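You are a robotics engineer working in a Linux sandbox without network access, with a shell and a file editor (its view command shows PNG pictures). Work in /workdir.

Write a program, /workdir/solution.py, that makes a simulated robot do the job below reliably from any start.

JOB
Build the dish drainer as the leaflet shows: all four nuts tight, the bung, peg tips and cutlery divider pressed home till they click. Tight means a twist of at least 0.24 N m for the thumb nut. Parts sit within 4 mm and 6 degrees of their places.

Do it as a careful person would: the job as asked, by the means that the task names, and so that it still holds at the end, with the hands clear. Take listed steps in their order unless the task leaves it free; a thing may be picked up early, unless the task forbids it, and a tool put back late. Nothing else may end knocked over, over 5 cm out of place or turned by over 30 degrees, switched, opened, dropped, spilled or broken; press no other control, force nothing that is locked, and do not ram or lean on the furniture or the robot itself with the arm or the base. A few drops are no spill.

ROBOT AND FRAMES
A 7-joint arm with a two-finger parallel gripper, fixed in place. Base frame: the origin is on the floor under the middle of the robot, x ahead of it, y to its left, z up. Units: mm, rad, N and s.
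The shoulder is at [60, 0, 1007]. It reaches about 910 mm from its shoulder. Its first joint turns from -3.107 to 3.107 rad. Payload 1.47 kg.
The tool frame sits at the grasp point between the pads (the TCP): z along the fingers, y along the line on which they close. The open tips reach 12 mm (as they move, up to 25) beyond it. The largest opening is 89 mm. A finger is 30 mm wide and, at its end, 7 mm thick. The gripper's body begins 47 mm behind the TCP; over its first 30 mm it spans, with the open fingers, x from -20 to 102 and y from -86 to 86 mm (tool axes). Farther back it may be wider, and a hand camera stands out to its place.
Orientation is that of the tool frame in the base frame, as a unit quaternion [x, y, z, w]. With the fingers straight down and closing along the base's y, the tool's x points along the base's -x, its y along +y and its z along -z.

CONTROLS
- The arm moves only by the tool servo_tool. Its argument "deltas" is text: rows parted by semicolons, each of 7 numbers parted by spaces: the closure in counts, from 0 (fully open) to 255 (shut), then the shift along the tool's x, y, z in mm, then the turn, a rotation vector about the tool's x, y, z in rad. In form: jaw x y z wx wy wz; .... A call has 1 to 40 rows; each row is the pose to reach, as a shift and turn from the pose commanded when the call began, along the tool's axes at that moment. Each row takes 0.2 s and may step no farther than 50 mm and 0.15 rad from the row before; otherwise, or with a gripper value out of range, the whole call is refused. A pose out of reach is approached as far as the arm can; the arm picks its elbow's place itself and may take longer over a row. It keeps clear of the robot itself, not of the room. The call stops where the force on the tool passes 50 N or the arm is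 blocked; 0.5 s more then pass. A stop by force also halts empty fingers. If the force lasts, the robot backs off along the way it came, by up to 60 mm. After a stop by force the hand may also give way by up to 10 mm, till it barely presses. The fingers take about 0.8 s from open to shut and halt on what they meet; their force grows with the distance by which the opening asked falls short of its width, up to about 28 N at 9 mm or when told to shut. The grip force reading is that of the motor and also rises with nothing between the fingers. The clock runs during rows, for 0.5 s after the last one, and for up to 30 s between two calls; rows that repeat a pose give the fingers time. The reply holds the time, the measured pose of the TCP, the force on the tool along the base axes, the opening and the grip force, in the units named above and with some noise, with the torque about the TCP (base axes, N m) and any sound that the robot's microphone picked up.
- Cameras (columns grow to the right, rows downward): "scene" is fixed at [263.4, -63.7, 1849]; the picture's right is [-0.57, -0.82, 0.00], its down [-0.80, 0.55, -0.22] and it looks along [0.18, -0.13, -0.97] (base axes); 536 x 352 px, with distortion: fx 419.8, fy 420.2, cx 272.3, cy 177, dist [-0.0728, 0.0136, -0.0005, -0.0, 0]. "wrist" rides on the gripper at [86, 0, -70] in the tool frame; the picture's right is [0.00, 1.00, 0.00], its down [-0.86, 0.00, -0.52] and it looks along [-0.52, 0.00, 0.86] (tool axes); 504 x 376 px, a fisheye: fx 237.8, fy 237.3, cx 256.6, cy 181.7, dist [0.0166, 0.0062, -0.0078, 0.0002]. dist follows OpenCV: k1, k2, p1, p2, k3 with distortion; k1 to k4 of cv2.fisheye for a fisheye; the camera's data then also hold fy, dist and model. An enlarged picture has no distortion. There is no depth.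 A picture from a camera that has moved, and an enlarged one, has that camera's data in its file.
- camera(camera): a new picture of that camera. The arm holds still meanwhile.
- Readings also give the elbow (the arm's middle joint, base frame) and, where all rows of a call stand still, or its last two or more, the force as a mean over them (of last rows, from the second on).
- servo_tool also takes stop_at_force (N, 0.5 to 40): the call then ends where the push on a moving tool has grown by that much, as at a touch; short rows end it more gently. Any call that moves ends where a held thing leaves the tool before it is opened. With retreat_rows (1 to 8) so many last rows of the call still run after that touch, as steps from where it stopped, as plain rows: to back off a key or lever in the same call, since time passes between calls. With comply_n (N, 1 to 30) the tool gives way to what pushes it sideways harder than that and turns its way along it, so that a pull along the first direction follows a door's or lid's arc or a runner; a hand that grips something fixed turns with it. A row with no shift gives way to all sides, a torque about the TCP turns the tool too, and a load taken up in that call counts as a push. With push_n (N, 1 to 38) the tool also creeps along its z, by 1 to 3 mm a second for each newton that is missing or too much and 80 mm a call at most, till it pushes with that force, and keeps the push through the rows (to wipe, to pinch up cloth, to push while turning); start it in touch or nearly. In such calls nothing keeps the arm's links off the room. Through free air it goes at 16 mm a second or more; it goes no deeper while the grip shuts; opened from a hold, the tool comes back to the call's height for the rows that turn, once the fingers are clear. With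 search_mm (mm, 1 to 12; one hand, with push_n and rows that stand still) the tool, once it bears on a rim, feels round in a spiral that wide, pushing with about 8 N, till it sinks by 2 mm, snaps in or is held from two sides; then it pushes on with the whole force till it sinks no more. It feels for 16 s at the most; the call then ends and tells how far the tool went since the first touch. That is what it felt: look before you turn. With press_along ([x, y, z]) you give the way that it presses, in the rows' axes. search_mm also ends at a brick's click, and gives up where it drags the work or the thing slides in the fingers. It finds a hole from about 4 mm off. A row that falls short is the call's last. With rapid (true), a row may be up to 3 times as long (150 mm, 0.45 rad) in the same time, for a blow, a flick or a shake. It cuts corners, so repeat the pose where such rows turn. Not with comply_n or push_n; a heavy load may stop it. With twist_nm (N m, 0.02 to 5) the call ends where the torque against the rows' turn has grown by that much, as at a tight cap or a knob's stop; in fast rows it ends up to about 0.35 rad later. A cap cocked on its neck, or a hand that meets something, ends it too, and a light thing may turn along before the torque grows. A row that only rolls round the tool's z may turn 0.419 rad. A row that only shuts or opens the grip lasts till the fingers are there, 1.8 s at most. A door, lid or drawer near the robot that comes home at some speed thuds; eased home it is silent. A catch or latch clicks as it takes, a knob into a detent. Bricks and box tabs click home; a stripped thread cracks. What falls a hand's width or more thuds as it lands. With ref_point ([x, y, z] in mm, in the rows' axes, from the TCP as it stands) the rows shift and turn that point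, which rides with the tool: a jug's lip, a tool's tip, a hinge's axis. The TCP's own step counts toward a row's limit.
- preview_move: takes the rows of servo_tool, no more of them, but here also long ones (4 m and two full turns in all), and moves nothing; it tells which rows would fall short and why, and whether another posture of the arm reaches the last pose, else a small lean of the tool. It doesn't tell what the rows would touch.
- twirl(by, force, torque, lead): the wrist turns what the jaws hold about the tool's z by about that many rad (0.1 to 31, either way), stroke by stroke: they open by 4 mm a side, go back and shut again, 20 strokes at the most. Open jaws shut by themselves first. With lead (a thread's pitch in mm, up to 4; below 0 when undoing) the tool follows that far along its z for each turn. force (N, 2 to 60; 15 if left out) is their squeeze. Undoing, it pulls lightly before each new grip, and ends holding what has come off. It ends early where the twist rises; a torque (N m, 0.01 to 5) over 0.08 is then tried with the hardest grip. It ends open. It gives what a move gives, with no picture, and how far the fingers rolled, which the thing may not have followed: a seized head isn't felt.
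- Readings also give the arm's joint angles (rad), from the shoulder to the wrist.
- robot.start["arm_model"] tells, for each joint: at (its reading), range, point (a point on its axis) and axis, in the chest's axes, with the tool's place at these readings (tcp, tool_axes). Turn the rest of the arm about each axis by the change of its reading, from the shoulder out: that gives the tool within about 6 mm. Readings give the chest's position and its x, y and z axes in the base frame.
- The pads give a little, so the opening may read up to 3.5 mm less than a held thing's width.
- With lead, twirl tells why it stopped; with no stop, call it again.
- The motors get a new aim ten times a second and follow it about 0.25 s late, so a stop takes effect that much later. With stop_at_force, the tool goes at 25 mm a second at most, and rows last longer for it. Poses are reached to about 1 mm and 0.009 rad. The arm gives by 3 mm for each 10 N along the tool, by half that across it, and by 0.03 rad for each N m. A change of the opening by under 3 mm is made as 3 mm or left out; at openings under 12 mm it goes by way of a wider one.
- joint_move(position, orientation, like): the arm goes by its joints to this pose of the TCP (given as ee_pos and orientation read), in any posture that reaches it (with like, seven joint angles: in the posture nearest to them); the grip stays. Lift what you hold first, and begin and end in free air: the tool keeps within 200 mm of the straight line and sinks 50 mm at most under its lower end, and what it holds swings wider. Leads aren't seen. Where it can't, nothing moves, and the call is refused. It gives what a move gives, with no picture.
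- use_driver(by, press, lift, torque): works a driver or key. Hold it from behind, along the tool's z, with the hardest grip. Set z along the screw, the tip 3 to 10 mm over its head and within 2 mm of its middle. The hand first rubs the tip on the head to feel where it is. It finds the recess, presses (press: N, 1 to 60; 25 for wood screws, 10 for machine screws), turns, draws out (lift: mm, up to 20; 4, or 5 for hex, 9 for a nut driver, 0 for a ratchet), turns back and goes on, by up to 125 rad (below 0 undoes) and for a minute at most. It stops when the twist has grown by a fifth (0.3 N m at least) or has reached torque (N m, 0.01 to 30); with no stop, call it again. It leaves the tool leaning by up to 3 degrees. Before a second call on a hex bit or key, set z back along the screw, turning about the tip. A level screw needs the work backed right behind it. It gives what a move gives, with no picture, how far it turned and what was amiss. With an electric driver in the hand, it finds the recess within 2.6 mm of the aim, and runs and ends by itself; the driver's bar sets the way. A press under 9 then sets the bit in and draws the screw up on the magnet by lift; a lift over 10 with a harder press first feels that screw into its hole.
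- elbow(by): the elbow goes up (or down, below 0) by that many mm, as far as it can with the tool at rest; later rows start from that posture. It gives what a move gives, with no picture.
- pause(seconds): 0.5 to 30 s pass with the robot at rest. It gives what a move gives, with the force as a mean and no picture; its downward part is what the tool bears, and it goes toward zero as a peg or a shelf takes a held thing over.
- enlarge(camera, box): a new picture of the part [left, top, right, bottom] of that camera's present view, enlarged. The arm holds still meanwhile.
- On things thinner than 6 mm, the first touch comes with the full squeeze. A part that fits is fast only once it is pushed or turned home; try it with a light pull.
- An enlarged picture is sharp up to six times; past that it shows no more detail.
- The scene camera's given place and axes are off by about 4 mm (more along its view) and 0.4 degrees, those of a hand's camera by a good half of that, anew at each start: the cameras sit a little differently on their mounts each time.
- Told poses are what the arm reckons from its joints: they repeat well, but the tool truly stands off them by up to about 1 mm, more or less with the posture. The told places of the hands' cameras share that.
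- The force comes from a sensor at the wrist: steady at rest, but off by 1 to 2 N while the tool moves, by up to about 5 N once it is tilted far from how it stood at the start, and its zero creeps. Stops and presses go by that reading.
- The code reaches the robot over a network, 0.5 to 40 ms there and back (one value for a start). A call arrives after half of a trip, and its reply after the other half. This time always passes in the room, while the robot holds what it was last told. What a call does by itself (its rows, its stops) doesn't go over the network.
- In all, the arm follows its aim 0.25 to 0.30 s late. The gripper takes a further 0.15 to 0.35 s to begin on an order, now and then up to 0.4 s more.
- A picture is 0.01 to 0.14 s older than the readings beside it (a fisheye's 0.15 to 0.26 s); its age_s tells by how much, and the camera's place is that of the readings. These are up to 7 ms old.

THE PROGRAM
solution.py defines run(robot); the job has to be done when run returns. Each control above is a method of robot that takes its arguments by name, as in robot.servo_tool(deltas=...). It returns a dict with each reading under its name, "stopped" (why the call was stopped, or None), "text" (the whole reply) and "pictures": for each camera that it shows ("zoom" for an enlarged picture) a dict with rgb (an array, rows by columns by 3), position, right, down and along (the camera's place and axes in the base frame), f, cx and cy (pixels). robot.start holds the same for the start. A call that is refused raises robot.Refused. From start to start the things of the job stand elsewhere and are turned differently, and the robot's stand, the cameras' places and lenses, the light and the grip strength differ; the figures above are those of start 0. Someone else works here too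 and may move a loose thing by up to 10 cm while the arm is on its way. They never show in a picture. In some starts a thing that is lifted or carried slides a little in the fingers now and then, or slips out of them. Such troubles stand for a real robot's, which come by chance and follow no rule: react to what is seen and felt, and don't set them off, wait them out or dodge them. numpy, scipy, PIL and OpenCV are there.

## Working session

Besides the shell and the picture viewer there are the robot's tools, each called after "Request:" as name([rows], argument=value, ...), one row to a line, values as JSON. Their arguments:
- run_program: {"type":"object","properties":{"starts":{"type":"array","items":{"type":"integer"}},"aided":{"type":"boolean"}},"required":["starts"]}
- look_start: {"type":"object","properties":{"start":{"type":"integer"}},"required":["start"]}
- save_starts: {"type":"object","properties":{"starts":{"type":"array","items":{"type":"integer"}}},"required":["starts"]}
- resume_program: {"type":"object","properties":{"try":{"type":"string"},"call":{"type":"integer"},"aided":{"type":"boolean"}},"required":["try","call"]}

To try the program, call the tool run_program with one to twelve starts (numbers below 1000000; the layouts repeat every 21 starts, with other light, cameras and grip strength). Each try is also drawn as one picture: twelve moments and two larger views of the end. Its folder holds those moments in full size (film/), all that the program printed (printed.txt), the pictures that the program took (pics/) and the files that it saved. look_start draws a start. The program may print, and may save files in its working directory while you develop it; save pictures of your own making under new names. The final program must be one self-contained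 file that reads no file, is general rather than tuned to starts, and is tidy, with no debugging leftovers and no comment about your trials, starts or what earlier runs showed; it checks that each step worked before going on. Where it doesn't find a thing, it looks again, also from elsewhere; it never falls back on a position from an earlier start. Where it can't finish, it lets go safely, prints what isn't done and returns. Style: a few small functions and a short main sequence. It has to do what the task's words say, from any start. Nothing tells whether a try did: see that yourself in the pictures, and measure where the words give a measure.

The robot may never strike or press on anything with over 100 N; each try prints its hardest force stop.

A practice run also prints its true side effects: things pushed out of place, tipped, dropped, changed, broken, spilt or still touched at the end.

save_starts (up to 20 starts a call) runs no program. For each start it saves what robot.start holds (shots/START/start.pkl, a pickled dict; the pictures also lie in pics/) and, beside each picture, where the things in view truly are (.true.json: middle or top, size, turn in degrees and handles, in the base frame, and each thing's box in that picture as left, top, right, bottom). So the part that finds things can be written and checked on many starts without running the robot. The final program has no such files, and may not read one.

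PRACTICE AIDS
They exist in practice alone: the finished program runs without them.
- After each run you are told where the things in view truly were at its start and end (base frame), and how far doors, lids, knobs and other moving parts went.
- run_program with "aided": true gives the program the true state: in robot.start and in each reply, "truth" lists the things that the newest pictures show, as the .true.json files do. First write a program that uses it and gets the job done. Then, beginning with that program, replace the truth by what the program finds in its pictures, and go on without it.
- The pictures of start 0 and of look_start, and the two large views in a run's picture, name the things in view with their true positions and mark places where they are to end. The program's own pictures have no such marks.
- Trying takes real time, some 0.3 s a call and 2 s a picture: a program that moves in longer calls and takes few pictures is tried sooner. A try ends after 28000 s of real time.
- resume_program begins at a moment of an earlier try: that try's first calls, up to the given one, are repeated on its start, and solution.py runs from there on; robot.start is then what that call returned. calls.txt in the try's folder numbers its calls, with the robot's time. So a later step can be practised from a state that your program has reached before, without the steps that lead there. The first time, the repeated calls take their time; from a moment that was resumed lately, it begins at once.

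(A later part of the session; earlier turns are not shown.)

```bash
cd /workdir; cat src/g_pick.py
```

```text
# ---------------------------------------------------------------- picking


def opening(part):
    kind = part.kind
    if part.cramped:
        return np.ptp(kind.shape.cloud[:, 1]) + 6
    return kind.width + {HOOP: 7, RAIL: 8, BUNG: 22}.get(kind, 16)


def pinch(kind, yaw, pitch, roll=0.0, aside=None):
    """The tool's pose for a grip over the origin, with the lowest corner of the fingers at its height."""
    if aside is None:
        aside = 0 if kind.long else np.clip(25 * pitch, -8, 8)
    height = (15 - abs(aside)) * abs(np.sin(pitch)) + 7 * np.cos(pitch) + (kind.width / 2 + 7) * abs(roll)
    return shift(z=height) @ downward(yaw, pitch, roll) @ shift(aside, 0, 7 - tips_beyond(kind.width))


def yaws_along(part, stride):
    """Headings of the hand at every so many steps from a lying part's axis; all of them if it is on end."""
    axis = part.pose[:3, 0 if part.kind.long else 2]
    return np.arctan2(axis[1], axis[0]) + YAWS[::1 if abs(axis[2]) > 0.97 else stride]


def grasps(part):
    """The tool poses, in the frame of a part's stance, at which it can be gripped, each with its drawback."""
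    kind = part.kind
    spots, yaws = [(0, shift(z=kind.tips))], YAWS[::12 if kind.long else 1]
    rolls = (0, -0.12, 0.12, -0.24, 0.24) if kind is HOOP else (0,)
    if kind is RAIL:
        faces = [shift(z=kind.tips)] + [kind.middle @ turn(x=way * np.pi / 2) for way in (1, -1) if part.fallen]
        spots = [((x / 22) ** 2, shift(x) @ face) for x in range(-108, 109, 36) for face in faces]
    elif part.fallen:
        heights, (x, y, z) = part.cloud[:, 2], apply(part.pose, (0, 0, kind.grip))
        spots = [(0, inv(part.pose) @ shift(x, y, max(heights.min() + 1.5, z - 9, min(heights.max() - 45, z))))]
        yaws, rolls = yaws_along(part, 12), rolls[:3]
    elif kind is HOOP:
        spots.append((2, shift(z=kind.tips + 12)))
    return [(drawback, spot @ pinch(kind, yaw, pitch, roll)) for drawback, spot in spots
            for yaw in yaws for pitch in PITCHES for roll in rolls]


def tight_grasps(part):
    """Shallow grips and those with the corners of the fingers: on a small part also from end to end, on a rail
    also near its ends."""
    kind = part.kind
    middle = inv(part.pose) @ shift(*(part.pose @ kind.middle)[:3, 3])
    spots = [(abs(x) / 10 + 12 / depth, shift(x) @ middle @ shift(z=-depth))
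             for x in ((-118, 0, 118) if kind is RAIL else (0,)) for depth in (6.5, 3.5, 1)]
    return [(drawback + abs(aside) / 4, spot @ pinch(kind, yaw, pitch, aside=aside))
            for drawback, spot in spots for yaw in yaws_along(part, 6 if kind.size < 20 else 12)
            for pitch, aside in itertools.product(PITCHES, (-12, 0, 12)) if pitch * aside >= 0]


def stance(part):
    """The pose that a part takes between the fingers; in the holder it may lean a little."""
    return part.pose if part.fallen else upright(part.pose, part.kind.tips + 20)


def best_seat(kind, seat, room, period, *holds):
    """The least effort with which a part can be held in a seat by some grasps, and the seat turned to suit."""
    seats = [frame(turn(z=yaw)[:3, :3] @ seat[:3, :3], seat[:3, 3]) for yaw in YAWS[::int(period / 0.26) or 1]]
    return min(((sum(room.effort(seat @ grasp, kind.width + 7) for grasp in holds), seat) for seat in seats), key=first)


def lies(kind, grasp):
    """How a held part may be put down, with the drawbacks: upright, tilted and left to settle, on its side if it
    is upside down, or just as it hangs."""
    plain = [(0, SAME), (100, frame((downward(0) @ inv(grasp))[:3, :3], 0))]
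    if kind.long:
        return plain + [(30, turn(x=roll)) for roll in (0.73, -0.73) if kind is RAIL]
    across = turn(z=np.pi / 2 - np.arctan2(grasp[1, 1], grasp[0, 1]))
    tilts = [(10, 0.3)] * int(kind.top < 30) + [(30, np.pi / 2)] * int(grasp[2, 2] > 0.3)
    return plain + [(drawback, turn(y=way * tilt) @ across) for drawback, tilt in tilts for way in (1, -1)]


@functools.lru_cache(1)
def free_places(bench, kind, room):
    """Where a part may be put down: in the holder, or on the most open table at some distances from the robot."""
    footprints = [thing.footprint for thing in bench.things()]
    line = np.outer(np.linspace(-1, 1, 7) if kind.long else [0], (kind.size, 0, 0))

    def openness(place):
        gaps = [min(depth_in(bench.edge, point) - 50, *(-depth_in(other, point) for other in footprints))
                for point in apply(place, line)]
        return min(*gaps, 110) - 0.03 * apart(place, bench.arm.aim)

    rays = [shift(*SHOULDER[:2], room.level) @ turn(z=azimuth) for azimuth in np.arange(-1.6, 1.6, 0.06)]
    places = [max((ray @ shift(radius) @ turn(z=yaw) for ray in rays), key=openness)
              for radius in (330, 400, 470, 540, 610) for yaw in (0, np.pi / 2)[:1 + kind.long]]
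    return ([(0, bench.holder.pose @ slot) for suited, slot in SLOTS if suited is kind]
            + [((110 - openness(place)) / 8, place) for place in places if openness(place) > 0])


def best_rest(bench, kind, grasp, room):
    """The least effort with which a part can be put down, and its pose there. One that is left lying is turned
    so that it can be taken again from the side of its top."""
    options = [(np.inf, None)]
    for (crowding, place), (drawback, lie) in itertools.product(free_places(bench, kind, room), lies(kind, grasp)):
        rest, in_holder = kind.resting(place @ lie, place[2, 3]), place[2, 3] > bench.level + 2
        gap = max(2 - room.headroom(rest @ grasp, hand_blocks(kind.width + 7)), 0)  # the fingers are down first
        if gap > 12 or (in_holder and lie is not SAME):
            continue
        holds = [grasp]
        if lean(rest) > 0.35 and not kind.long:
            later = [hold for _, hold in grasps(Thing(kind, shift(z=-gap) @ rest, fallen=True))]
            holds.append(min(later, key=lambda hold: abs(hold[2, 2] + 0.78)))
        cost, rest = best_seat(kind, shift(z=gap) @ rest, room, np.pi * kind.long, *holds)
        points = apply(rest, kind.shape.cloud)
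        if room.tree.query(points[points[:, 2] > bench.level + 30 * in_holder - 1])[0].min() > 6:
            topples = kind is HOOP and not in_holder and lie is SAME
            options.append((cost + crowding + drawback + 2 * gap + 150 * topples, shift(z=-gap) @ rest))
    return min(options, key=first)


def onward(bench, part, seat, grasp, room):
    """The least effort with which a part goes on from a grasp; a fallen one may be put down once more."""
    direct = best_seat(part.kind, seat, room, part.kind.period, grasp)[0]
    return min(direct, 30 + best_rest(bench, part.kind, grasp, room)[0]) if part.fallen and direct > 30 else direct


def best_grasp(bench, part, seat):
    """The effort and the grasp that suit both a part's place and its seat."""
    kind, room = part.kind, bench.room(part)
    options = sorted(((drawback + room.effort(stance(part) @ grasp, opening(part)), grasp)
                      for drawback, grasp in (tight_grasps if part.cramped else grasps)(part)), key=first)
    best, later = options[0] if part.cramped else (np.inf, None), {}
    for cost, grasp in options:
        if cost < best[0]:
            key = tuple((grasp.ravel() if kind.period else grasp[2, :3]).round(1))
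            if key not in later:
                later[key] = onward(bench, part, seat, grasp, room)
            best = min(best, (cost + later[key], grasp), key=first)
    if best[0] == np.inf and part.fallen and not part.cramped:
        part.cramped = True
        return best_grasp(bench, part, seat)
    return best[0] + part.doubt - 200 * part.fallen + apart(part.pose, seat) / 100 * (kind in LOOSE), best[1]


def forget(bench, part):
    bench.loose.remove(part)
    bench.lost, bench.bumps = part.pose, []


def choose(bench, step):
    """The part that is to be taken for a step, and its grasp."""
    seat = bench.base.pose @ step.seat
    options = [best_grasp(bench, part, seat) + (part,) for part in bench.loose if part.kind is step.kind]
    if not options:
        raise Trouble(f"no {step.kind.name} is to be seen")
    cost, grasp, part = min(options, key=first)
    if cost == np.inf and not part.fallen and part.kind in LOOSE:
        part.fallen = True
        return choose(bench, step)
    part.doubt += 0.5
    if cost == np.inf or part.doubt > 4:
        forget(bench, part)
        raise Trouble(f"the {step.kind.name} is out of reach or hemmed in")
    return part, grasp


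def review(bench, part):
    """Looks down on a part and its surroundings, and finds again what has been moved."""
    view = bench.arm.look()
    if part.kind not in LOOSE and not part.fallen and bench.holder.overlies(part.pose):
        if not sight_fixture(bench, bench.holder, view):
            refind(bench, bench.holder)
    for gone in take_stock(bench, [view], part.pose[:3, 3], 240):
        if bench.lacking(gone.kind):
            bench.lost = gone.pose
            search(bench, gone.kind)


def sight(bench, part):
    """Looks closely at a loose part and corrects its pose; False if it is not there."""
    arm, top = bench.arm, part.cloud[part.cloud[:, 2] > part.cloud[:, 2].max() - 45]
    view = arm.look() if part.kind is RAIL else arm.zoom(top, 16)
    return confirm(bench, [view], part, 0.45 if part.fallen else 0.55)


def clearing(part):
    """How far the fingers must rise from their grip to be clear of a part."""
    return np.ptp(part.cloud[:, 2]).clip(max=45) + 10 if part.fallen else part.kind.top - part.kind.tips + 10


def draw_aside(bench, hoop, grasp):
    """With the fingertips on either side of a hoop in the holder, tilts it off its neighbour and goes on down."""
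    arm, foot = bench.arm, upright(hoop.pose, 0)
    sides = [np.sign((inv(foot) @ other.pose)[1, 3]) for other in bench.loose if 20 < apart(other.pose, foot) < 45]
    hoop.pose = foot @ turn(x=0.045 * sum(sides))
    goal = stance(hoop) @ grasp
    return all(arm.move(shift(z=z) @ goal, 5, stop_at_force=8) for z in (arm.tool[2, 3] - goal[2, 3] + 1, 0))


def approach(bench, step):
    """Brings the open hand round a part for a step, in a grasp that also suits its seat."""
    kind, arm = step.kind, bench.arm
    part, grasp = choose(bench, step)
    height = max(SAFE - kind.tips * (not part.fallen), clearing(part) + 25)
    bench.travel(within_reach(shift(z=height) @ part.pose @ grasp, 635), opening(part))
    review(bench, part)
    part, grasp = choose(bench, step)
    over = clearing(part)
    bench.travel(shift(z=over) @ stance(part) @ grasp, opening(part))
    if not sight(bench, part):
        forget(bench, part)
        bench.doubted.append(part)
        raise Trouble(f"the {kind.name} is not as it was")
    arm.settle(shift(z=over - 5) @ stance(part) @ grasp)
    down = not arm.halted and arm.lift(5 - over, 5, stop_at_force=8)
    if not down and not (kind is HOOP and not part.fallen and draw_aside(bench, part, grasp)):
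        bench.bumps.append(apply(arm.fingertips, np.outer((1, -1), (0, arm.width / 2 + 6, 0))))
        raise Trouble(f"the fingers met something on their way to the {kind.name}")
    return part


def centred(kind, pose, width):
    """The pose, in the tool's frame, into which the fingers push a part as they shut to a width."""
    axis, point = pose[:3, 0 if kind.long else 2], apply(pose, (0, 0, kind.grip))
    goal = axis * (1, 0, 1)
    if kind is RAIL or abs(axis[1]) > 0.7:  # it is taken by two flat faces
        axis, point = pose[:3, 1 if kind is RAIL and width > 21 else 2], (pose @ kind.middle)[:3, 3]
        goal = np.array([0, np.copysign(1, axis[1]), 0])
    return shift(point[0], 0, point[2]) @ onto(axis, goal) @ shift(*-point) @ pose


def fetch(bench, step):
    """Takes a part for a step and lifts it clear."""
    kind, arm = step.kind, bench.arm
    if bench.lacking(kind):
        search(bench, kind)
    part = approach(bench, step)
    arm.grip(0)
    if not kind.thinnest - 5 < arm.width < opening(part) - 4:
        arm.grip(opening(part))
        raise Trouble(f"the fingers missed the {kind.name}")
    pose = centred(kind, inv(arm.tool) @ part.pose, arm.width)
    if not part.fallen and lean(arm.tool @ pose) > 1:
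        part.pose, part.fallen = kind.resting(arm.tool @ pose, bench.level), True
        arm.grip(opening(part))
        raise Trouble(f"the {kind.name} lies on its side")
    bench.loose.remove(part)
    bench.taken, bench.held = part, Thing(kind, pose, cramped=part.cramped)
    arm.lift(24, 8)
    bench.check_hold()
    if part.fallen or kind is RAIL:
        sight_held(bench)


def squeezed(held, width):
    """The shape of a soft part in the fingers."""
    across = held.pose[1, :3]
    pressed = frame(np.eye(3) - max(1 - (width + 0.3) / held.kind.width, 0) * np.outer(across, across), 0)
    return Shape(held.kind.shape.placed(pressed), held.kind.shape.step)


def sight_held(bench):
    """Looks at the part in the fingers and corrects its pose, also after it has slid or swung."""
    held, arm = bench.held, bench.arm
    arm.rest()
    bench.check_hold()
    kind, expected = held.kind, arm.tool @ held.pose
    shape = squeezed(held, arm.width) if kind is TIP else kind.shape
    views = [arm.look() if kind is RAIL else arm.zoom(apply(expected, kind.shape.cloud), 12)]
    about = shift(*apply(expected, (0, 0, kind.grip))) @ downward(heading(arm.tool))
    plane, roll = about[:3, [0, 2]].T, 0.1 if kind is HOOP else 0.008
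    slip, sways = 25 if kind is CUP else 16, np.arange(-5, 6) * 0.06 if kind is HOOP else (0,)

    def swung(count):
        return [about @ turn(sway, 0.06 * k) @ inv(about) @ expected
                for sway in sways for k in range(-count, count + 1)]

    fits = [fit(views, shape, expected, (0.7, 0.2, 0.3, roll, 0.015, 0.01), 1.5, about, plane=plane),
            fit(views, shape, expected, (0, 0.2, 6, roll, 0.015, 0.01), slip, about, plane=plane[1:]),
            fit(views, shape, expected, (1.5, 0.2, 6, roll, 0.15, 0.01), slip, about, swung(4), plane)]
    if max(fits, key=first)[0] < 0.5:
        score, pose = fit([arm.look()] + views, shape, expected, (20, 0.2, 20, roll, 1, 0.01), 2 * slip, about,
                          swung(26), plane)
        fits += [(score, pose)] * int(score > 0.55)
    score, pose = max(((score - 0.04 * freedom, pose) for freedom, (score, pose) in enumerate(fits)), key=first)
    held.doubt = float(score < 0.3)
    if not held.doubt:
        held.pose = inv(arm.tool) @ pose
```

```bash
cd /workdir; cat src/h_place.py
```

```text
# ---------------------------------------------------------------- placing

LEAD, FREE_RUN = 1.25, 18.2  # the nuts' pitch (mm), and how far they spin before they near the rail (rad)
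TIGHT, TIGHT_ENOUGH = 0.33, 0.28  # N m


class Missed(Trouble):
    """The held part did not find its way in."""


def bring(bench, step):
    """Carries the held part over its place on the base; gives its seat, turned to suit the hand."""
    held, base = bench.held, bench.base
    for again in range(3):
        cost, seat = best_seat(step.kind, base.pose @ step.seat, bench.room(), step.kind.period, inv(held.pose))
        if cost == np.inf:
            set_down(bench)
            raise Trouble(f"the {step.kind.name} does not go in as it is held")
        local = inv(base.pose) @ seat
        bench.carry(shift(z=step.entry + 22) @ seat @ inv(held.pose))
        if sight_fixture(bench, base, bench.arm.look()) or (again and step.host):
            return base.pose @ local
        sight_held(bench)
        refind(bench, base)
    raise Trouble("the base does not show clearly")


def sight_seat(bench, step, seat):
    """The pose of a seat, from a close look at what the part goes onto."""
    if step.host is None:
        return seat
    rim = step.host.cloud[step.host.cloud[:, 2] > step.entry - 6]
    view = bench.arm.zoom(apply(seat, rim[np.abs(rim[:, :2]).max(1) < 60]), 8).behind(bench.carried()[0].solids)
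    sway = 0.02 * (step.kind is TIP)
    score, pose = fit([view], step.host, seat, (3, 3, 0, sway, sway, 0.01 * (step.kind is HOOP)), 5 if sway else 3)
    if score < 0.3:
        raise Trouble(f"the seat of the {step.kind.name} does not show clearly")
    return upright(pose, step.entry)


def line_up(bench, step, seat):
    """Looks at the held part and at its seat from just above it; gives the seat as seen."""
    held, arm = bench.held, bench.arm
    hover = shift(z=step.entry + 20) @ seat @ inv(held.pose)
    back = -24 * to_polar(hover)[5] * unit(hover[:3, 0] * (1, 1, 0))
    arm.follow(plumb(arm.aim[2, 3], shift(*back) @ hover), stop_at_force=8)
    before = held.pose
    sight_held(bench)
    if differ(before, held.pose, 5, 0.05):
        raise Trouble(f"the {step.kind.name} has moved in the fingers")
    return sight_seat(bench, step, seat)


def on_both_studs(arm):
    """Lowers a rail over the ends of its studs; False if one of them bears it up."""
    before = np.array(arm.now["torque"])
    return arm.lift(-8, 2, stop_at_force=6) and abs((arm.now["torque"] - before) @ arm.tool[:3, 1]) < 0.13


def insert(bench, step, seat, misses):
    """Lowers the held part into its host; after misses it turns a long part a little and feels round with others."""
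    kind, arm = step.kind, bench.arm
    goal = seat @ turn(z=0.009 * kind.long * (0, 0, 1, -1)[misses % 4]) @ inv(bench.held.pose)
    caught = step.entry - {RAIL: 5, HOOP: 2 if misses else 5}.get(kind, 1.2)  # below this the chamfers lead it

    def height():
        return arm.tool[2, 3] - goal[2, 3]

    arm.settle(shift(z=step.entry + 4) @ goal)
    if kind is not RAIL or on_both_studs(arm):
        arm.lift(-height() - 8, 2, stop_at_force=6)
        if step.entered < height() < caught:
            arm.lift(-height() - 8, 2, stop_at_force=14)
        elif height() > step.entered and misses and not kind.long:
            arm.rows([np.zeros(6)] * 3, push_n=10, search_mm=4, press_along=list(-arm.tool[2, :3]))
    bench.check_hold()
    if not -6 < height() < step.entered:
        drawn_out = arm.lift(step.entry + 10 - height(), 3, stop_at_force=12 if height() > step.entry - 5 else 7)
        bench.check_hold()
        if drawn_out or height() > step.entry - 5:
            raise Missed(f"the {kind.name} did not go in")


def press(arm, force, depth):
    """Pushes straight down until there is a click, the force is reached or the hand has sunk this deep."""
    start, zero = arm.tool[:3, 3], np.array(arm.now["force"])
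    heard, push = len(arm.sounds), np.zeros(3)
    while len(arm.sounds) == heard and push[2] < force and arm.tool[2, 3] > start[2] - depth:
        across = 0.7 * (start - arm.tool[:3, 3] + 0.25 * push)[:2]
        if not arm.move(shift(*across, -np.clip(0.5 * (force + 3 - push[2]), 2, 7)) @ arm.aim, 3):
            break
        push = arm.now["force"] - zero
    arm.move(frame(arm.aim[:3, :3], np.r_[start[:2], arm.tool[2, 3]]), 10)


def release(bench):
    part, bench.held = bench.held, None
    bench.arm.grip(min(bench.arm.width + 11.5, opening(part)))


def step_back(arm, part):
    if abs(arm.tool[2, 1]) > 0.3:
        arm.move(arm.aim @ shift(z=-30), 15)
    arm.lift(clearing(part) + 8, 15)


def press_from_above(bench, part, pose, force):
    """Presses a part that stands at a pose in its seat with the shut fingertips."""
    arm, room = bench.arm, bench.room(part)
    head = shift(*apply(pose, (0, 0, part.kind.top)))
    tools = [head @ downward(yaw, pitch) @ shift(z=-tips_beyond(0))
             for yaw in heading(pose) + np.arange(12) * np.pi / 6 for pitch in (0, 0.15, 0.3)]
    tool = min(tools, key=lambda pose: room.effort(pose, 0))
    bench.travel(shift(z=45) @ tool, 0)
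    arm.settle(shift(z=12) @ tool)
    arm.lift(-20, 2, stop_at_force=4)
    press(arm, force, 8 if part.kind in CLICKING else 30)
    arm.lift(30, 15)


def free_sweep(bench, part, tool):
    """The range of the wrist's turn, about its present one, in which the hand clears everything."""
    polar, room = to_polar(tool), bench.room(part)
    blocks = [block for block in hand_blocks(part.kind.width + 11) + [CAMERA] if block.high[2] < 0]
    ends = []
    for way in (-0.1, 0.1):
        end = polar[3]
        while abs(end + way) < 2.5 or way * end < 0:
            if room.gaps(from_polar(np.r_[polar[:3], end + way, 0, 0, 0]), blocks).min() < 6:
                break
            end += way
        ends.append(end)
    return ends


def final_twist(arm, zero):
    """Turns the gripped nut in small steps; gives the greatest twist that it took."""
    most = 0.0
    for k in range(24):
        arm.roll(0.036)
        most = max(most, arm.now["torque"][2] - zero)
        if most > TIGHT or (k > 7 and most < 0.1):
            break
    return most


def tighten(bench, part, seat):
    """Spins a nut down its stud, stroke by stroke, and turns it until the twist shows it tight; False if not."""
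    arm, spun, snug, twist = bench.arm, 0.0, False, 0.0
    arm.move(shift(*seat[:3, 3]) @ shift(z=NUT.tips + 4 + tips_beyond(NUT.width)) @ downward(heading(arm.aim)))
    low, high = free_sweep(bench, part, arm.aim)
    for _ in range(30):
        back = low - to_polar(arm.aim)[3]
        arm.roll(max(back, -1.0) if snug else back)
        if snug:
            arm.rest()
        zero, before = arm.now["torque"][2], to_polar(arm.aim)[3]
        arm.grip(0)
        gripped = arm.width > NUT.width - 5
        if gripped and snug:
            twist = final_twist(arm, zero)
            snug = twist > 0.1
        elif gripped and spun < FREE_RUN - 0.05:
            snug = not arm.roll(min(high - low, FREE_RUN - spun), lead=LEAD, twist_nm=0.2)
        elif gripped:
            snug = not arm.roll(min(high - low, 2.0), 0.05, LEAD * (spun < 22), twist_nm=0.13)
        spun += to_polar(arm.tool)[3] - before
        arm.grip(NUT.width + 11)
        if twist > TIGHT_ENOUGH or not gripped:
            break
    return twist > TIGHT_ENOUGH


def inspect(bench, part):
    """The pose of a part in its seat, as seen from here or else from higher up; None if it is not there."""
    kind, arm, seat = part.kind, bench.arm, bench.base.pose @ part.pose
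    sway = 0.04 if kind in (HOOP, PEG) else 0.015
    spread = (0.4, 0.4, 6, sway, sway, 0.02 * bool(kind.period))
    guesses = [seat @ turn(x=angle) for angle in ((-0.05, 0, 0.05) if kind is HOOP else (0,))]
    for reach in (8, 30):
        view = arm.look() if kind is RAIL else arm.zoom(apply(seat, kind.shape.cloud), 2 + reach)
        score, pose = fit([view.behind(bench.covers(part))], kind.shape, seat, spread, reach, guesses=guesses,
                          plane=np.array([UP, arm.tool[:3, 1]]))
        if score > 0.5:
            return pose
        bench.travel(within_reach(shift(z=50) @ arm.aim, 635))
        if not sight_fixture(bench, bench.base, arm.look()):
            refind(bench, bench.base)
        seat = bench.base.pose @ part.pose
    return None


def secure(bench, part, heard):
    """Sees to it that a part which has been let go in its seat is down, and tight or clicked where it must be."""
    kind, arm, seat = part.kind, bench.arm, bench.base.pose @ part.pose
    tight = kind is not NUT or tighten(bench, part, seat)
    step_back(arm, part)
    for attempt in range(4):
        pose = inspect(bench, part)
        if pose is None:
            bench.built.remove(part)
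            bench.lost = seat
            raise Trouble(f"the {kind.name} is not in its place")
        down = pose[2, 3] - seat[2, 3] < 3
        if down and tight and (kind not in CLICKING or "snap" in arm.sounds[heard:]):
            return
        if kind is NUT:
            tight = tighten(bench, part, seat)
            step_back(arm, part)
        elif attempt < 3:
            press_from_above(bench, part, pose, 44 if kind in CLICKING else 20)
    raise Trouble(f"the {kind.name} does not go home")


def place(bench, step, misses):
    """Sets the held part in its seat and lets it go."""
    arm, heard = bench.arm, len(bench.arm.sounds)
    seat = line_up(bench, step, bring(bench, step))
    insert(bench, step, seat, misses)
    if step.kind in CLICKING and "snap" not in arm.sounds[heard:]:
        press(arm, 40, step.entered + 3)
    bench.built.append(Thing(step.kind, inv(bench.base.pose) @ seat))
    release(bench)


def set_down(bench):
    """Puts the held part down in a free place."""
    held, arm = bench.held, bench.arm
    sight_held(bench)
    cost, rest = best_rest(bench, held.kind, inv(held.pose), bench.room())
    if cost == np.inf:
        raise Trouble(f"there is no place for the {held.kind.name} as it is held")
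    bench.carry(shift(z=LOW) @ rest @ inv(held.pose))
    sight_held(bench)
    arm.settle(shift(z=22) @ rest @ inv(held.pose))
    arm.lift(-32, 2, stop_at_force=4)
    release(bench)
    part = Thing(held.kind, rest, fallen=lean(rest) > 0.35)
    if part.fallen:
        bench.lost = rest @ part.kind.middle
    else:
        part.pose = part.kind.resting(upright(rest, 0), bench.level) if part.kind in LOOSE else rest
        bench.loose.append(part)
    step_back(arm, part)


# ---------------------------------------------------------------- the job

def prepare(bench):
    for _ in range(3):
        try:
            survey(bench)
            return calibrate(bench)
        except Trouble as trouble:
            print("looking again:", trouble)
    raise Trouble("the table could not be surveyed")


def build(bench, step):
    """Does one step of the leaflet, trying again after a mishap."""
    count, misses, bench.bumps, bench.doubted = len(bench.built), 0, [], []
    for _ in range(20):
        try:
            if len(bench.built) == count:
                bench.unwind()
                if not bench.held:
                    fetch(bench, step)
                if bench.held.cramped or (misses == 4 and step.kind in LOOSE):
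                    misses = 0
                    set_down(bench)
                    continue
                heard = len(bench.arm.sounds)
                place(bench, step, misses)
            return secure(bench, bench.built[-1], heard)
        except Trouble as trouble:
            print("trying again:", trouble)
            misses += isinstance(trouble, Missed)
    raise Trouble(f"the {step.kind.name} could not be fitted")


def withdraw(bench):
    """Puts down whatever is held and takes the hand clear."""
    for _ in range(3):
        try:
            bench.unwind()
            if bench.held:
                set_down(bench)
            return bench.travel(from_polar([bearing(bench.arm.aim[:3, 3]), 400, bench.level + 320, 0, 0, 0, 0]))
        except Trouble as trouble:
            print("the hand is not clear:", trouble)


def run(robot):
    bench, done = Bench(robot), 0
    try:
        prepare(bench)
        for step in PLAN:
            build(bench, step)
            done += 1
    except Trouble as trouble:
        print(f"stopped: {trouble}; not done:", ", ".join(step.kind.name for step in PLAN[done:]))
    withdraw(bench)
```

```bash
cd /workdir; for s in 77 80 78; do echo == $s; grep -n -i -E "stop|force" runs/044_start$s/out.txt | cut -c1-200 | tail -22; done
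```

```text
== 77
819:[673 1033]    servo 11 255 -0.191 0.0715 21.4 -0 -0 -0 {'stop_at_force': 6} > 583.7 294.2 842.7 F 0.2 0.7 0.4 T 0.04 w 56.4 J0.4,0.6,0.1,1.6,-0.1,0.9,0.8 stopped in row 10: the force on the tool c
838:[688 1054]    servo 3 42 0 0 14.8 -0 0 -0 {'stop_at_force': 8} > 275.4 527.5 768.6 F 0.7 0.7 -0.1 T 0.02 w 74.2 J0.8,0.6,0.4,1.8,-0.4,0.8,0.3
846:[695 1074]    servo 1 255 0.254 0.231 1.85 -0.0007 0.0004 0.0001 {'stop_at_force': 8} > 584.8 294.1 902.2 F 0.5 1.0 -0.3 T 0.02 w 56.1 J0.3,0.5,0.2,1.6,-0.1,1.1,0.1
853:[700 1079]    servo 10 255 -0.102 0.0146 19.4 0 0 0 {'stop_at_force': 6} > 584.0 293.4 875.9 F 0.3 0.9 0.5 T 0.02 w 56.1 J0.3,0.5,0.2,1.6,-0.1,1.0,0.1 stopped in row 9: the force on the tool chang
858:[704 1084]    servo 3 255 -2.15 0.293 6.98 0 -0 -0  > 585.3 295.0 873.3 F -0.1 0.8 0.8 T 0.03 w 56.1 J0.3,0.5,0.2,1.6,-0.1,1.0,0.1 stops so far: 1, the hardest at 50 N stopped in row 3: the force 
859:[705 1084]    servo 1 255 -1.93 0.726 -0.0761 0 0 -0  > 584.8 293.9 873.5 F 1.0 1.3 3.2 T 0.02 w 56.1 J0.3,0.5,0.2,1.6,-0.1,1.0,0.1 stops so far: 1, the hardest at 50 N
860:[706 1086]    servo 1 61 0 0 0 0 0 0  > 584.6 293.4 872.0 F 0.6 0.6 0.0 T 0.02 w 68.0 J0.3,0.5,0.2,1.6,-0.1,1.0,0.1 stops so far: 1, the hardest at 50 N
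861:[707 1086]    servo 2 61 1.03 -0.183 -27.8 0 0 -0  > 584.3 293.6 899.2 F 0.8 0.6 -0.8 T 0.02 w 68.0 J0.3,0.5,0.2,1.6,-0.1,1.0,0.1 stops so far: 1, the hardest at 50 N
862:[708 1087]    pause {'seconds': 0.5} > 584.6 293.3 899.7 F 0.7 0.5 -0.1 T 0.02 w 68.0 J0.3,0.5,0.2,1.6,-0.1,1.0,0.1 stops so far: 1, the hardest at 50 N
864:[710 1088]    servo 1 61 0.33 -0.0436 -9.01 -0 0 0  > 584.3 294.0 908.3 F 0.6 0.5 -0.4 T 0.02 w 68.0 J0.3,0.5,0.2,1.6,-0.1,1.1,0.1 stops so far: 1, the hardest at 50 N
865:[711 1090]    servo 4 255 1.31 -0.0955 -23.6 -0.0096 -0.0357 0.263  > 584.9 293.9 932.7 F 0.7 0.6 -0.4 T 0.02 w 0.0 J0.4,0.5,0.2,1.5,-0.1,1.2,0.3 stops so far: 1, the hardest at 50 N
866:[712 1091]    servo 1 255 0 -0 33 0 0 0  > 585.5 293.5 900.8 F 0.9 0.4 -0.2 T 0.03 w 0.0 J0.4,0.5,0.2,1.6,-0.1,1.1,0.3 stops so far: 1, the hardest at 50 N
867:[713 1092]    servo 1 255 -0.965 -0.262 0 -0 -0 -0  > 584.3 294.1 900.3 F 0.9 0.5 -0.2 T 0.01 w 0.0 J0.4,0.5,0.2,1.6,-0.1,1.1,0.3 stops so far: 1, the hardest at 50 N
868:[714 1094]    servo 10 255 0 0 20 0 -0 -0 {'stop_at_force': 4} > 584.8 294.5 887.8 F 0.7 0.8 0.3 T 0.02 w 0.0 J0.4,0.5,0.2,1.6,-0.1,1.1,0.3 stops so far: 1, the hardest at 50 N stopped in row 10: 
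869:[715 1096]    servo 3 255 0.0176 -0.0259 7 0 -0 0  > 585.2 294.7 887.6 F -1.5 0.0 9.1 T 0.02 w 0.0 J0.4,0.5,0.2,1.6,-0.1,1.1,0.3 stops so far: 1, the hardest at 50 N
870:[716 1097]    servo 3 255 -0.697 0.0717 7 0 -0 0  > 586.0 295.1 887.9 F -3.1 -1.3 18.3 T 0.02 w 0.0 J0.4,0.5,0.2,1.6,-0.1,1.0,0.3 stops so far: 1, the hardest at 50 N
871:[717 1098]    servo 3 255 -1.64 0.343 7.01 0 -0 0  > 585.5 295.0 887.6 F -5.2 -2.5 27.1 T 0.01 w 0.0 J0.4,0.5,0.2,1.6,-0.1,1.0,0.3 stops so far: 1, the hardest at 50 N
872:[718 1099]    servo 3 255 -1.69 0.474 7.01 0 -0 0  > 585.1 294.6 886.2 F -7.0 -3.5 34.2 T 0.02 w 0.0 J0.4,0.5,0.2,1.6,-0.1,1.0,0.3 heard: snap stops so far: 1, the hardest at 50 N
873:[719 1101]    servo 3 255 4.02 -0.869 -26.4 0 -0 0  > 584.0 294.3 887.0 F 1.5 1.0 2.3 T 0.02 w 0.0 J0.4,0.5,0.2,1.6,-0.1,1.1,0.3 stops so far: 1, the hardest at 50 N
874:[720 1102]    servo 2 255 -0.0752 0.111 -30 0 -0 0  > 583.4 293.4 915.4 F 1.1 0.5 -0.2 T 0.01 w 0.0 J0.4,0.5,0.2,1.5,-0.1,1.1,0.3 stops so far: 1, the hardest at 50 N
875:[721 1103]    pause {'seconds': 0.5} > 583.4 293.4 915.1 F 1.0 0.5 -0.2 T 0.02 w 0.0 J0.4,0.5,0.2,1.5,-0.1,1.1,0.3 stops so far: 1, the hardest at 50 N
877:[723 1105]    servo 7 255 -195 50.1 -143 0.0034 0.003 -0.249  > 408.3 194.5 1058.0 F 0.6 1.0 -0.1 T 0.02 w 0.0 J0.3,-0.3,0.2,2.1,0.1,1.4,-0.1 stops so far: 1, the hardest at 50 N
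== 80
889:[747 1167]    pause {'seconds': 0.5} > 375.1 199.1 789.0 F 0.1 -0.1 0.2 T -0.02 w 74.5 J0.1,0.0,0.4,2.6,-0.0,0.5,-0.4 stops so far: 1, the hardest at 50 N
891:[749 1168]    servo 1 42 -0.333 0.777 5.23 -0.0011 0.0008 -0.01  > 375.7 198.2 783.4 F 0.1 0.0 0.2 T -0.01 w 74.5 J0.1,0.1,0.4,2.6,-0.0,0.5,-0.4 stops so far: 1, the hardest at 50 N
892:[750 1170]    servo 3 42 0 -0 14.8 0 -0 -0 {'stop_at_force': 8} > 375.7 198.0 769.2 F 0.0 -0.1 0.2 T -0.02 w 74.5 J0.1,0.1,0.4,2.6,-0.1,0.4,-0.3 stops so far: 1, the hardest at 50 N
893:[751 1171]    servo 1 255 0 0 0 0 0 0  > 375.5 198.0 769.3 F 0.0 -0.1 0.3 T -0.02 w 58.1 J0.1,0.1,0.4,2.6,-0.1,0.4,-0.3 stops so far: 1, the hardest at 50 N
894:[752 1172]    servo 3 255 0 -0 -24 0 0 -0  > 375.8 198.6 793.2 F 0.0 0.0 -0.2 T -0.02 w 58.1 J0.1,0.0,0.4,2.6,-0.0,0.5,-0.4 stops so far: 1, the hardest at 50 N
896:[753 1186]    servo 40 255 -501 328 -30.7 0.002 -0.0011 2.12  > 367.2 -401.0 823.0 F -0.1 -0.1 -0.3 T -0.02 w 58.1 J-0.9,0.3,-0.0,2.1,0.0,0.8,0.2 stops so far: 1, the hardest at 50 N
897:[754 1190]    servo 18 255 -34.3 -194 -81.1 -0.0002 -0.0007 -0.108  > 529.4 -289.1 904.2 F 0.1 0.1 -0.2 T -0.01 w 58.1 J-0.6,0.3,0.1,1.8,-0.0,1.0,0.5 stops so far: 1, the hardest at 50 N
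898:[755 1191]    pause {'seconds': 0.5} > 529.0 -289.5 904.2 F 0.1 0.1 -0.2 T -0.02 w 58.1 J-0.6,0.3,0.1,1.8,-0.0,1.0,0.5 stops so far: 1, the hardest at 50 N
900:[757 1192]    servo 1 255 -1.36 -1.59 1.97 0.0001 0.0006 -0.0058 {'stop_at_force': 8} > 530.5 -287.6 902.0 F 0.1 -0.1 -0.1 T -0.02 w 58.1 J-0.6,0.3,0.1,1.8,-0.0,1.0,0.5 stops so far: 1, the hardes
901:[758 1193]    pause {'seconds': 0.5} > 530.4 -287.7 902.2 F 0.1 -0.1 -0.2 T -0.02 w 58.1 J-0.6,0.3,0.1,1.8,-0.0,1.0,0.5 stops so far: 1, the hardest at 50 N
906:[761 1194]    servo 1 255 2.6 1.36 16.1 0.0017 0.0034 -0.0014  > 530.1 -291.4 886.2 F -0.1 0.2 -0.4 T -0.02 w 58.1 J-0.6,0.4,0.0,1.8,-0.0,1.0,0.5 stops so far: 1, the hardest at 50 N
907:[762 1195]    servo 1 255 -0.342 -1.37 0.0021 0 0 -0  > 531.5 -288.9 885.9 F 0.0 -0.2 -0.4 T -0.02 w 58.1 J-0.6,0.4,0.1,1.8,-0.0,1.0,0.5 stops so far: 1, the hardest at 50 N
908:[763 1197]    servo 10 255 -0.005 0.0298 18.4 0 -0 -0 {'stop_at_force': 6} > 531.5 -290.1 876.7 F -0.4 0.0 0.8 T -0.02 w 58.1 J-0.6,0.4,0.0,1.8,-0.0,0.9,0.5 stops so far: 1, the hardest at 50 N st
910:[764 1198]    servo 3 255 0.0313 -0.0016 7 -0 0 -0  > 532.5 -290.3 876.5 F -3.1 1.1 10.6 T -0.02 w 58.1 J-0.6,0.4,0.0,1.8,-0.0,0.9,0.5 stops so far: 1, the hardest at 50 N
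911:[765 1200]    servo 3 255 -0.858 0.832 7 0 -0 -0  > 532.9 -290.8 876.2 F -4.2 1.5 19.5 T -0.01 w 58.1 J-0.6,0.4,0.0,1.8,-0.0,0.9,0.5 stops so far: 1, the hardest at 50 N
912:[766 1201]    servo 3 255 -1.46 1.02 7.01 -0 0 -0  > 531.8 -291.1 870.5 F -2.7 0.9 19.5 T -0.01 w 58.1 J-0.6,0.4,0.0,1.9,-0.0,0.9,0.5 heard: snap stops so far: 1, the hardest at 50 N
913:[767 1202]    servo 2 255 2.32 -1.85 -14.8 -0 -0 -0  > 531.0 -289.5 870.6 F 0.6 -0.8 0.5 T -0.03 w 58.1 J-0.6,0.4,0.0,1.8,-0.0,0.9,0.5 stops so far: 1, the hardest at 50 N
914:[768 1203]    servo 1 55 0 0 0 0 0 0  > 531.0 -289.4 870.5 F 0.1 -0.1 -0.1 T -0.02 w 69.7 J-0.6,0.4,0.0,1.8,-0.0,0.9,0.5 stops so far: 1, the hardest at 50 N
915:[769 1204]    servo 2 55 -0.124 0.0063 -27.8 -0 -0 -0  > 530.7 -289.2 898.1 F -0.3 0.0 -0.2 T -0.03 w 69.7 J-0.6,0.3,0.0,1.8,-0.0,1.0,0.5 stops so far: 1, the hardest at 50 N
916:[770 1205]    pause {'seconds': 0.5} > 531.3 -289.5 898.0 F 0.0 -0.1 0.0 T -0.02 w 69.7 J-0.6,0.3,0.0,1.8,-0.0,1.0,0.5 stops so far: 1, the hardest at 50 N
918:[772 1206]    servo 1 55 -0.0221 -0.0148 -11.9 -0 -0 -0  > 530.7 -289.0 910.5 F -0.1 0.1 -0.1 T -0.02 w 69.7 J-0.6,0.3,0.0,1.8,-0.0,1.0,0.5 stops so far: 1, the hardest at 50 N
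919:[773 1208]    servo 7 55 -136 70.5 -150 -0.0017 0.0015 -0.478  > 400.1 -208.0 1059.8 F 0.2 -0.1 -0.3 T -0.02 w 69.7 J-0.6,-0.3,0.0,2.1,0.0,1.4,-0.0 stops so far: 1, the hardest at 50 N
== 78
952:[648 1044]    servo 9 168 0 -0 42 -0 -0 0 {'stop_at_force': 8} > 603.0 -356.3 847.0 F 0.0 0.5 -0.2 T -0.03 w 30.8 J-0.5,0.7,-0.2,1.3,0.1,1.1,-0.1
959:[654 1058]    servo 1 255 -0.159 0.534 7.85 0.0005 0.0001 0.0012 {'stop_at_force': 8} > 607.2 -47.4 897.0 F 0.0 0.1 -0.1 T -0.02 w 14.0 J0.0,0.3,-0.1,1.8,0.0,1.0,0.6
966:[659 1064]    servo 18 255 -0.354 0.0569 34.8 -0 0 -0 {'stop_at_force': 6} > 608.4 -48.3 855.8 F -0.3 -0.1 0.3 T -0.03 w 14.0 J0.0,0.4,-0.1,1.9,0.0,0.9,0.5 stopped in row 17: the force on the tool
984:[672 1080]    servo 9 168 -6.28 0 41.5 0 0 -0 {'stop_at_force': 8} > 595.1 -476.6 848.4 F -0.1 0.0 -0.1 T -0.03 w 30.8 J-0.6,0.9,-0.2,1.1,0.2,1.0,0.0
991:[678 1094]    servo 1 255 -4.89 0.275 7.23 0.0003 0.0001 -0.0007 {'stop_at_force': 8} > 613.7 -117.9 899.2 F 0.0 0.0 -0.4 T -0.03 w 13.6 J-0.0,0.3,-0.2,1.9,-0.0,0.8,0.5
998:[683 1101]    servo 18 255 -5.37 0.0259 34 -0 -0 -0 {'stop_at_force': 6} > 617.0 -120.0 857.9 F -0.1 -0.1 0.4 T -0.02 w 13.6 J-0.0,0.4,-0.2,1.9,-0.0,0.7,0.5 stopped in row 17: the force on the too
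1015:[696 1119]    servo 5 148 0 0 23.4 0 0 -0 {'stop_at_force': 8} > 372.5 -399.1 767.7 F 0.2 -0.2 0.1 T -0.04 w 37.7 J-0.5,0.5,-0.4,2.1,0.3,0.6,-0.3
1023:[703 1138]    servo 1 255 0.655 -0.239 1.73 -0 -0 0.0029 {'stop_at_force': 8} > 598.4 23.6 915.4 F 0.0 -0.1 0.0 T -0.03 w 17.2 J0.1,0.3,-0.0,1.8,0.0,1.0,-0.1
1030:[708 1142]    servo 11 255 -0.0443 0.016 21.7 0 0 0 {'stop_at_force': 6} > 599.8 24.1 890.8 F -0.2 0.2 0.5 T -0.03 w 20.9 J0.1,0.3,-0.0,1.9,0.0,1.0,-0.1 stopped in row 8: the force on the tool ch
1050:[724 1164]    servo 5 148 0 -0 23.4 -0 -0 0 {'stop_at_force': 8} > 382.9 -598.1 767.7 F 0.2 0.1 0.0 T -0.03 w 36.8 J-0.9,1.0,-0.3,1.1,0.3,1.0,-0.2
1057:[730 1182]    servo 1 255 0.0242 0.0239 2.27 0.0006 -0.0003 -0.0007 {'stop_at_force': 8} > 608.0 -48.0 916.0 F 0.2 0.3 -0.1 T -0.04 w 17.6 J0.0,0.3,-0.1,1.8,0.0,1.0,0.0
1064:[735 1187]    servo 12 255 -0.031 0.0515 22.6 0 -0 0 {'stop_at_force': 6} > 609.0 -47.5 885.8 F 0.2 0.2 1.2 T -0.05 w 20.9 J0.0,0.4,-0.1,1.8,0.1,1.0,0.0 heard: snap stopped in row 11: the force o
1083:[750 1205]    servo 5 148 -10.2 0 21.1 -0 0 -0 {'stop_at_force': 8} > 562.1 -597.9 772.8 F 0.3 -0.1 0.1 T -0.04 w 36.8 J-0.7,1.1,-0.2,1.1,0.4,0.5,-0.3
1090:[756 1221]    servo 1 255 -10.4 -0.778 -2.83 0.0003 -0.0001 -0.0013 {'stop_at_force': 8} > 604.1 -119.8 919.0 F 0.3 0.1 -0.1 T -0.02 w 17.2 J-0.4,0.1,0.2,2.2,0.3,0.4,-0.6
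1097:[761 1226]    servo 12 255 -9.74 0.0206 20.1 0 -0 0 {'stop_at_force': 6} > 616.5 -119.1 895.1 F 0.2 0.4 0.2 T -0.04 w 20.9 J-0.4,0.2,0.2,2.2,0.4,0.4,-0.7 stopped in row 9: the force on the tool c
1116:[776 1244]    servo 8 46 0 -0 37 -0 -0 -0 {'stop_at_force': 8} > 596.8 325.9 829.1 F 0.2 0.5 0.1 T -0.05 w 72.4 J0.3,0.7,0.3,1.5,-0.2,1.0,0.1
1124:[783 1269]    servo 2 255 0.29 1.1 33 0.0003 0.0005 -0.0001 {'stop_at_force': 8} > 625.3 -198.6 870.7 F 0.2 0.1 -0.1 T -0.04 w 54.7 J-0.2,0.5,-0.1,1.6,0.1,1.0,0.5
1131:[788 1274]    servo 11 255 -0.0058 0.0183 21.3 0 -0 -0 {'stop_at_force': 6} > 626.2 -199.3 844.6 F 0.2 0.3 0.7 T -0.02 w 54.7 J-0.3,0.6,-0.1,1.6,0.1,1.0,0.5 stopped in row 11: the force on the to
1150:[803 1296]    servo 3 42 0 -0 14.8 0 0 0 {'stop_at_force': 8} > 440.2 391.5 769.0 F 0.0 0.3 0.4 T -0.02 w 74.1 J0.5,0.6,0.4,1.9,-0.3,0.7,0.3
1158:[810 1318]    servo 1 255 0.694 0.0062 1.61 -0.0012 0.0002 0.0009 {'stop_at_force': 8} > 625.6 -198.8 901.4 F 0.2 0.2 0.4 T -0.02 w 58.0 J-0.3,0.5,-0.0,1.6,0.0,1.1,0.0
1165:[815 1322]    servo 10 255 0.0357 -0.0199 18.9 -0 -0 0 {'stop_at_force': 6} > 626.0 -199.3 875.9 F 0.2 0.2 0.9 T -0.03 w 58.0 J-0.3,0.5,-0.0,1.6,0.0,1.0,0.0 stopped in row 9: the force on the too
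1180:[829 1340]    servo 10 255 -0 -0 20 -0 -0 0 {'stop_at_force': 4} > 623.9 -199.0 887.3 F 0.2 0.3 1.3 T -0.02 w 0.0 J-0.3,0.5,-0.0,1.6,0.0,1.1,0.1 stopped in row 9: the force on the tool changed by
```

```bash
cd /workdir; for s in 77 80; do echo == $s; n=$(grep -n "stops so far" runs/044_start$s/out.txt | head -1 | cut -d: -f1); sed -n "$((n-6)),$((n+2))p" runs/044_start$s/out.txt | cut -c1-330; done; grep -n "DIVIDER *=" -A4 src/c_kit.py
```

```text
== 77
[699 1077]    servo 1 255 -1.17 0.0144 16.3 0 0.0057 0.0002  > 583.0 293.3 886.1 F 0.4 0.8 0.0 T 0.02 w 56.1 J0.3,0.5,0.2,1.6,-0.1,1.0,0.1
[700 1079]    servo 10 255 -0.102 0.0146 19.4 0 0 0 {'stop_at_force': 6} > 584.0 293.4 875.9 F 0.3 0.9 0.5 T 0.02 w 56.1 J0.3,0.5,0.2,1.6,-0.1,1.0,0.1 stopped in row 9: the force on the tool changed by as much as was asked; the commanded pose now lies on the row's line, as far along as the tool got
[700 1079]    inserted divider [0.51 0.32 1.16] [ 0.11  0.06 -0.03]
[701 1080]    servo 3 255 -0.0478 0.0161 7 0 -0 -0  > 584.4 293.9 875.8 F -0.8 -0.3 9.5 T 0.02 w 56.1 J0.3,0.5,0.2,1.6,-0.1,1.0,0.1
[702 1081]    servo 3 255 -0.738 0.263 6.99 0 -0 -0  > 584.8 294.2 875.6 F -4.1 -1.7 19.1 T 0.03 w 56.1 J0.3,0.5,0.2,1.6,-0.1,1.0,0.1
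[703 1082]    servo 3 255 -1.71 0.226 6.99 0 -0 -0  > 585.4 294.4 875.4 F -3.7 -2.5 27.2 T 0.02 w 56.1 J0.3,0.5,0.2,1.6,-0.1,1.0,0.1
[704 1084]    servo 3 255 -2.15 0.293 6.98 0 -0 -0  > 585.3 295.0 873.3 F -0.1 0.8 0.8 T 0.03 w 56.1 J0.3,0.5,0.2,1.6,-0.1,1.0,0.1 stops so far: 1, the hardest at 50 N stopped in row 3: the force on the tool passed its limit at 50 N (the readings are from after the stop); the commanded pose is now the measured one
[705 1084]    servo 1 255 -1.93 0.726 -0.0761 0 0 -0  > 584.8 293.9 873.5 F 1.0 1.3 3.2 T 0.02 w 56.1 J0.3,0.5,0.2,1.6,-0.1,1.0,0.1 stops so far: 1, the hardest at 50 N
[706 1086]    servo 1 61 0 0 0 0 0 0  > 584.6 293.4 872.0 F 0.6 0.6 0.0 T 0.02 w 68.0 J0.3,0.5,0.2,1.6,-0.1,1.0,0.1 stops so far: 1, the hardest at 50 N
== 80
[68 119]    fit calibrate BASE [33] 0.83 at [ 454.82 -185.97  737.4 ] d [-2.67 -1.24  0.4 ] [ 0.08 -0.11 -0.25] 0.1s
[69 123]    servo 14 255 36.2 35 0.0168 0.0004 -0.0019 -1.6  > 471.5 -216.9 886.4 F 0.2 0.1 -0.3 T 0.0 w 0.0 J0.2,0.1,-0.7,2.2,0.1,0.9,-2.5
[70 124]    elbow {'by': 200} > 471.3 -216.8 886.4 F 0.2 0.2 -0.3 T 0.0 w 0.0 J0.2,0.1,-0.7,2.2,0.1,0.9,-2.5 out of reach, approached as far as the arm can: row 1
[71 125]    pause {'seconds': 0.5} > 471.3 -216.8 886.4 F 0.2 0.1 -0.4 T 0.0 w 0.0 J0.2,0.1,-0.7,2.2,0.1,0.9,-2.5
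[72 125]    fit calibrate BASE [34] 0.81 at [ 454.33 -184.09  737.57] d [-3.16  0.65  0.57] [ 0.15  0.18 -0.33] 0.1s
[73 126]    servo 4 255 85.7 4.51 88.9 -0 -0 -0  > 442.3 -136.3 797.9 F 0.2 0.0 -0.4 T 0.01 w 0.0 J0.2,0.1,-0.6,2.5,0.1,0.6,-2.4
[74 130]    servo 30 255 -0.0489 -0.0732 44 0 -0 0 {'stop_at_force': 4} > 443.0 -136.8 778.0 F -1.3 0.2 2.7 T -0.01 w 4.8 J0.2,0.2,-0.5,2.5,0.2,0.5,-2.5 stops so far: 1, the hardest at 50 N stopped in row 17: the force on the tool passed its limit at 50 N (the readings are from after the stop); the commanded pose is now the meas
[75 131]    pause {'seconds': 0.5} > 442.5 -136.8 777.6 F -0.1 0.0 0.4 T 0.0 w 0.0 J0.2,0.2,-0.5,2.5,0.2,0.5,-2.5 stops so far: 1, the hardest at 50 N
[75 131]    CAL level 740.1 [-0.33  2.06 -1.76 -0.09 -0.17 -0.11] leaflet [ 651.29 -188.28]
111:DIVIDER = Kind("divider", Shape([Turned((21.4, 0), (24.5, 0), (24.5, 6.7), (29, 6.7), (29, 16.8), (21.4, 16.8)),
112-                                 BAR, (BAR, turn(z=np.pi / 2))], 1.5),
113-               patch("white", 15, (25, 25, 25), (39, 39, 39)), np.pi / 2, width=58, tips=7, grip=12)
114-
115-LOOSE = (RAIL, CUP, DIVIDER, NUT, BUNG, TIP)  # what lies on the table, the largest first
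```

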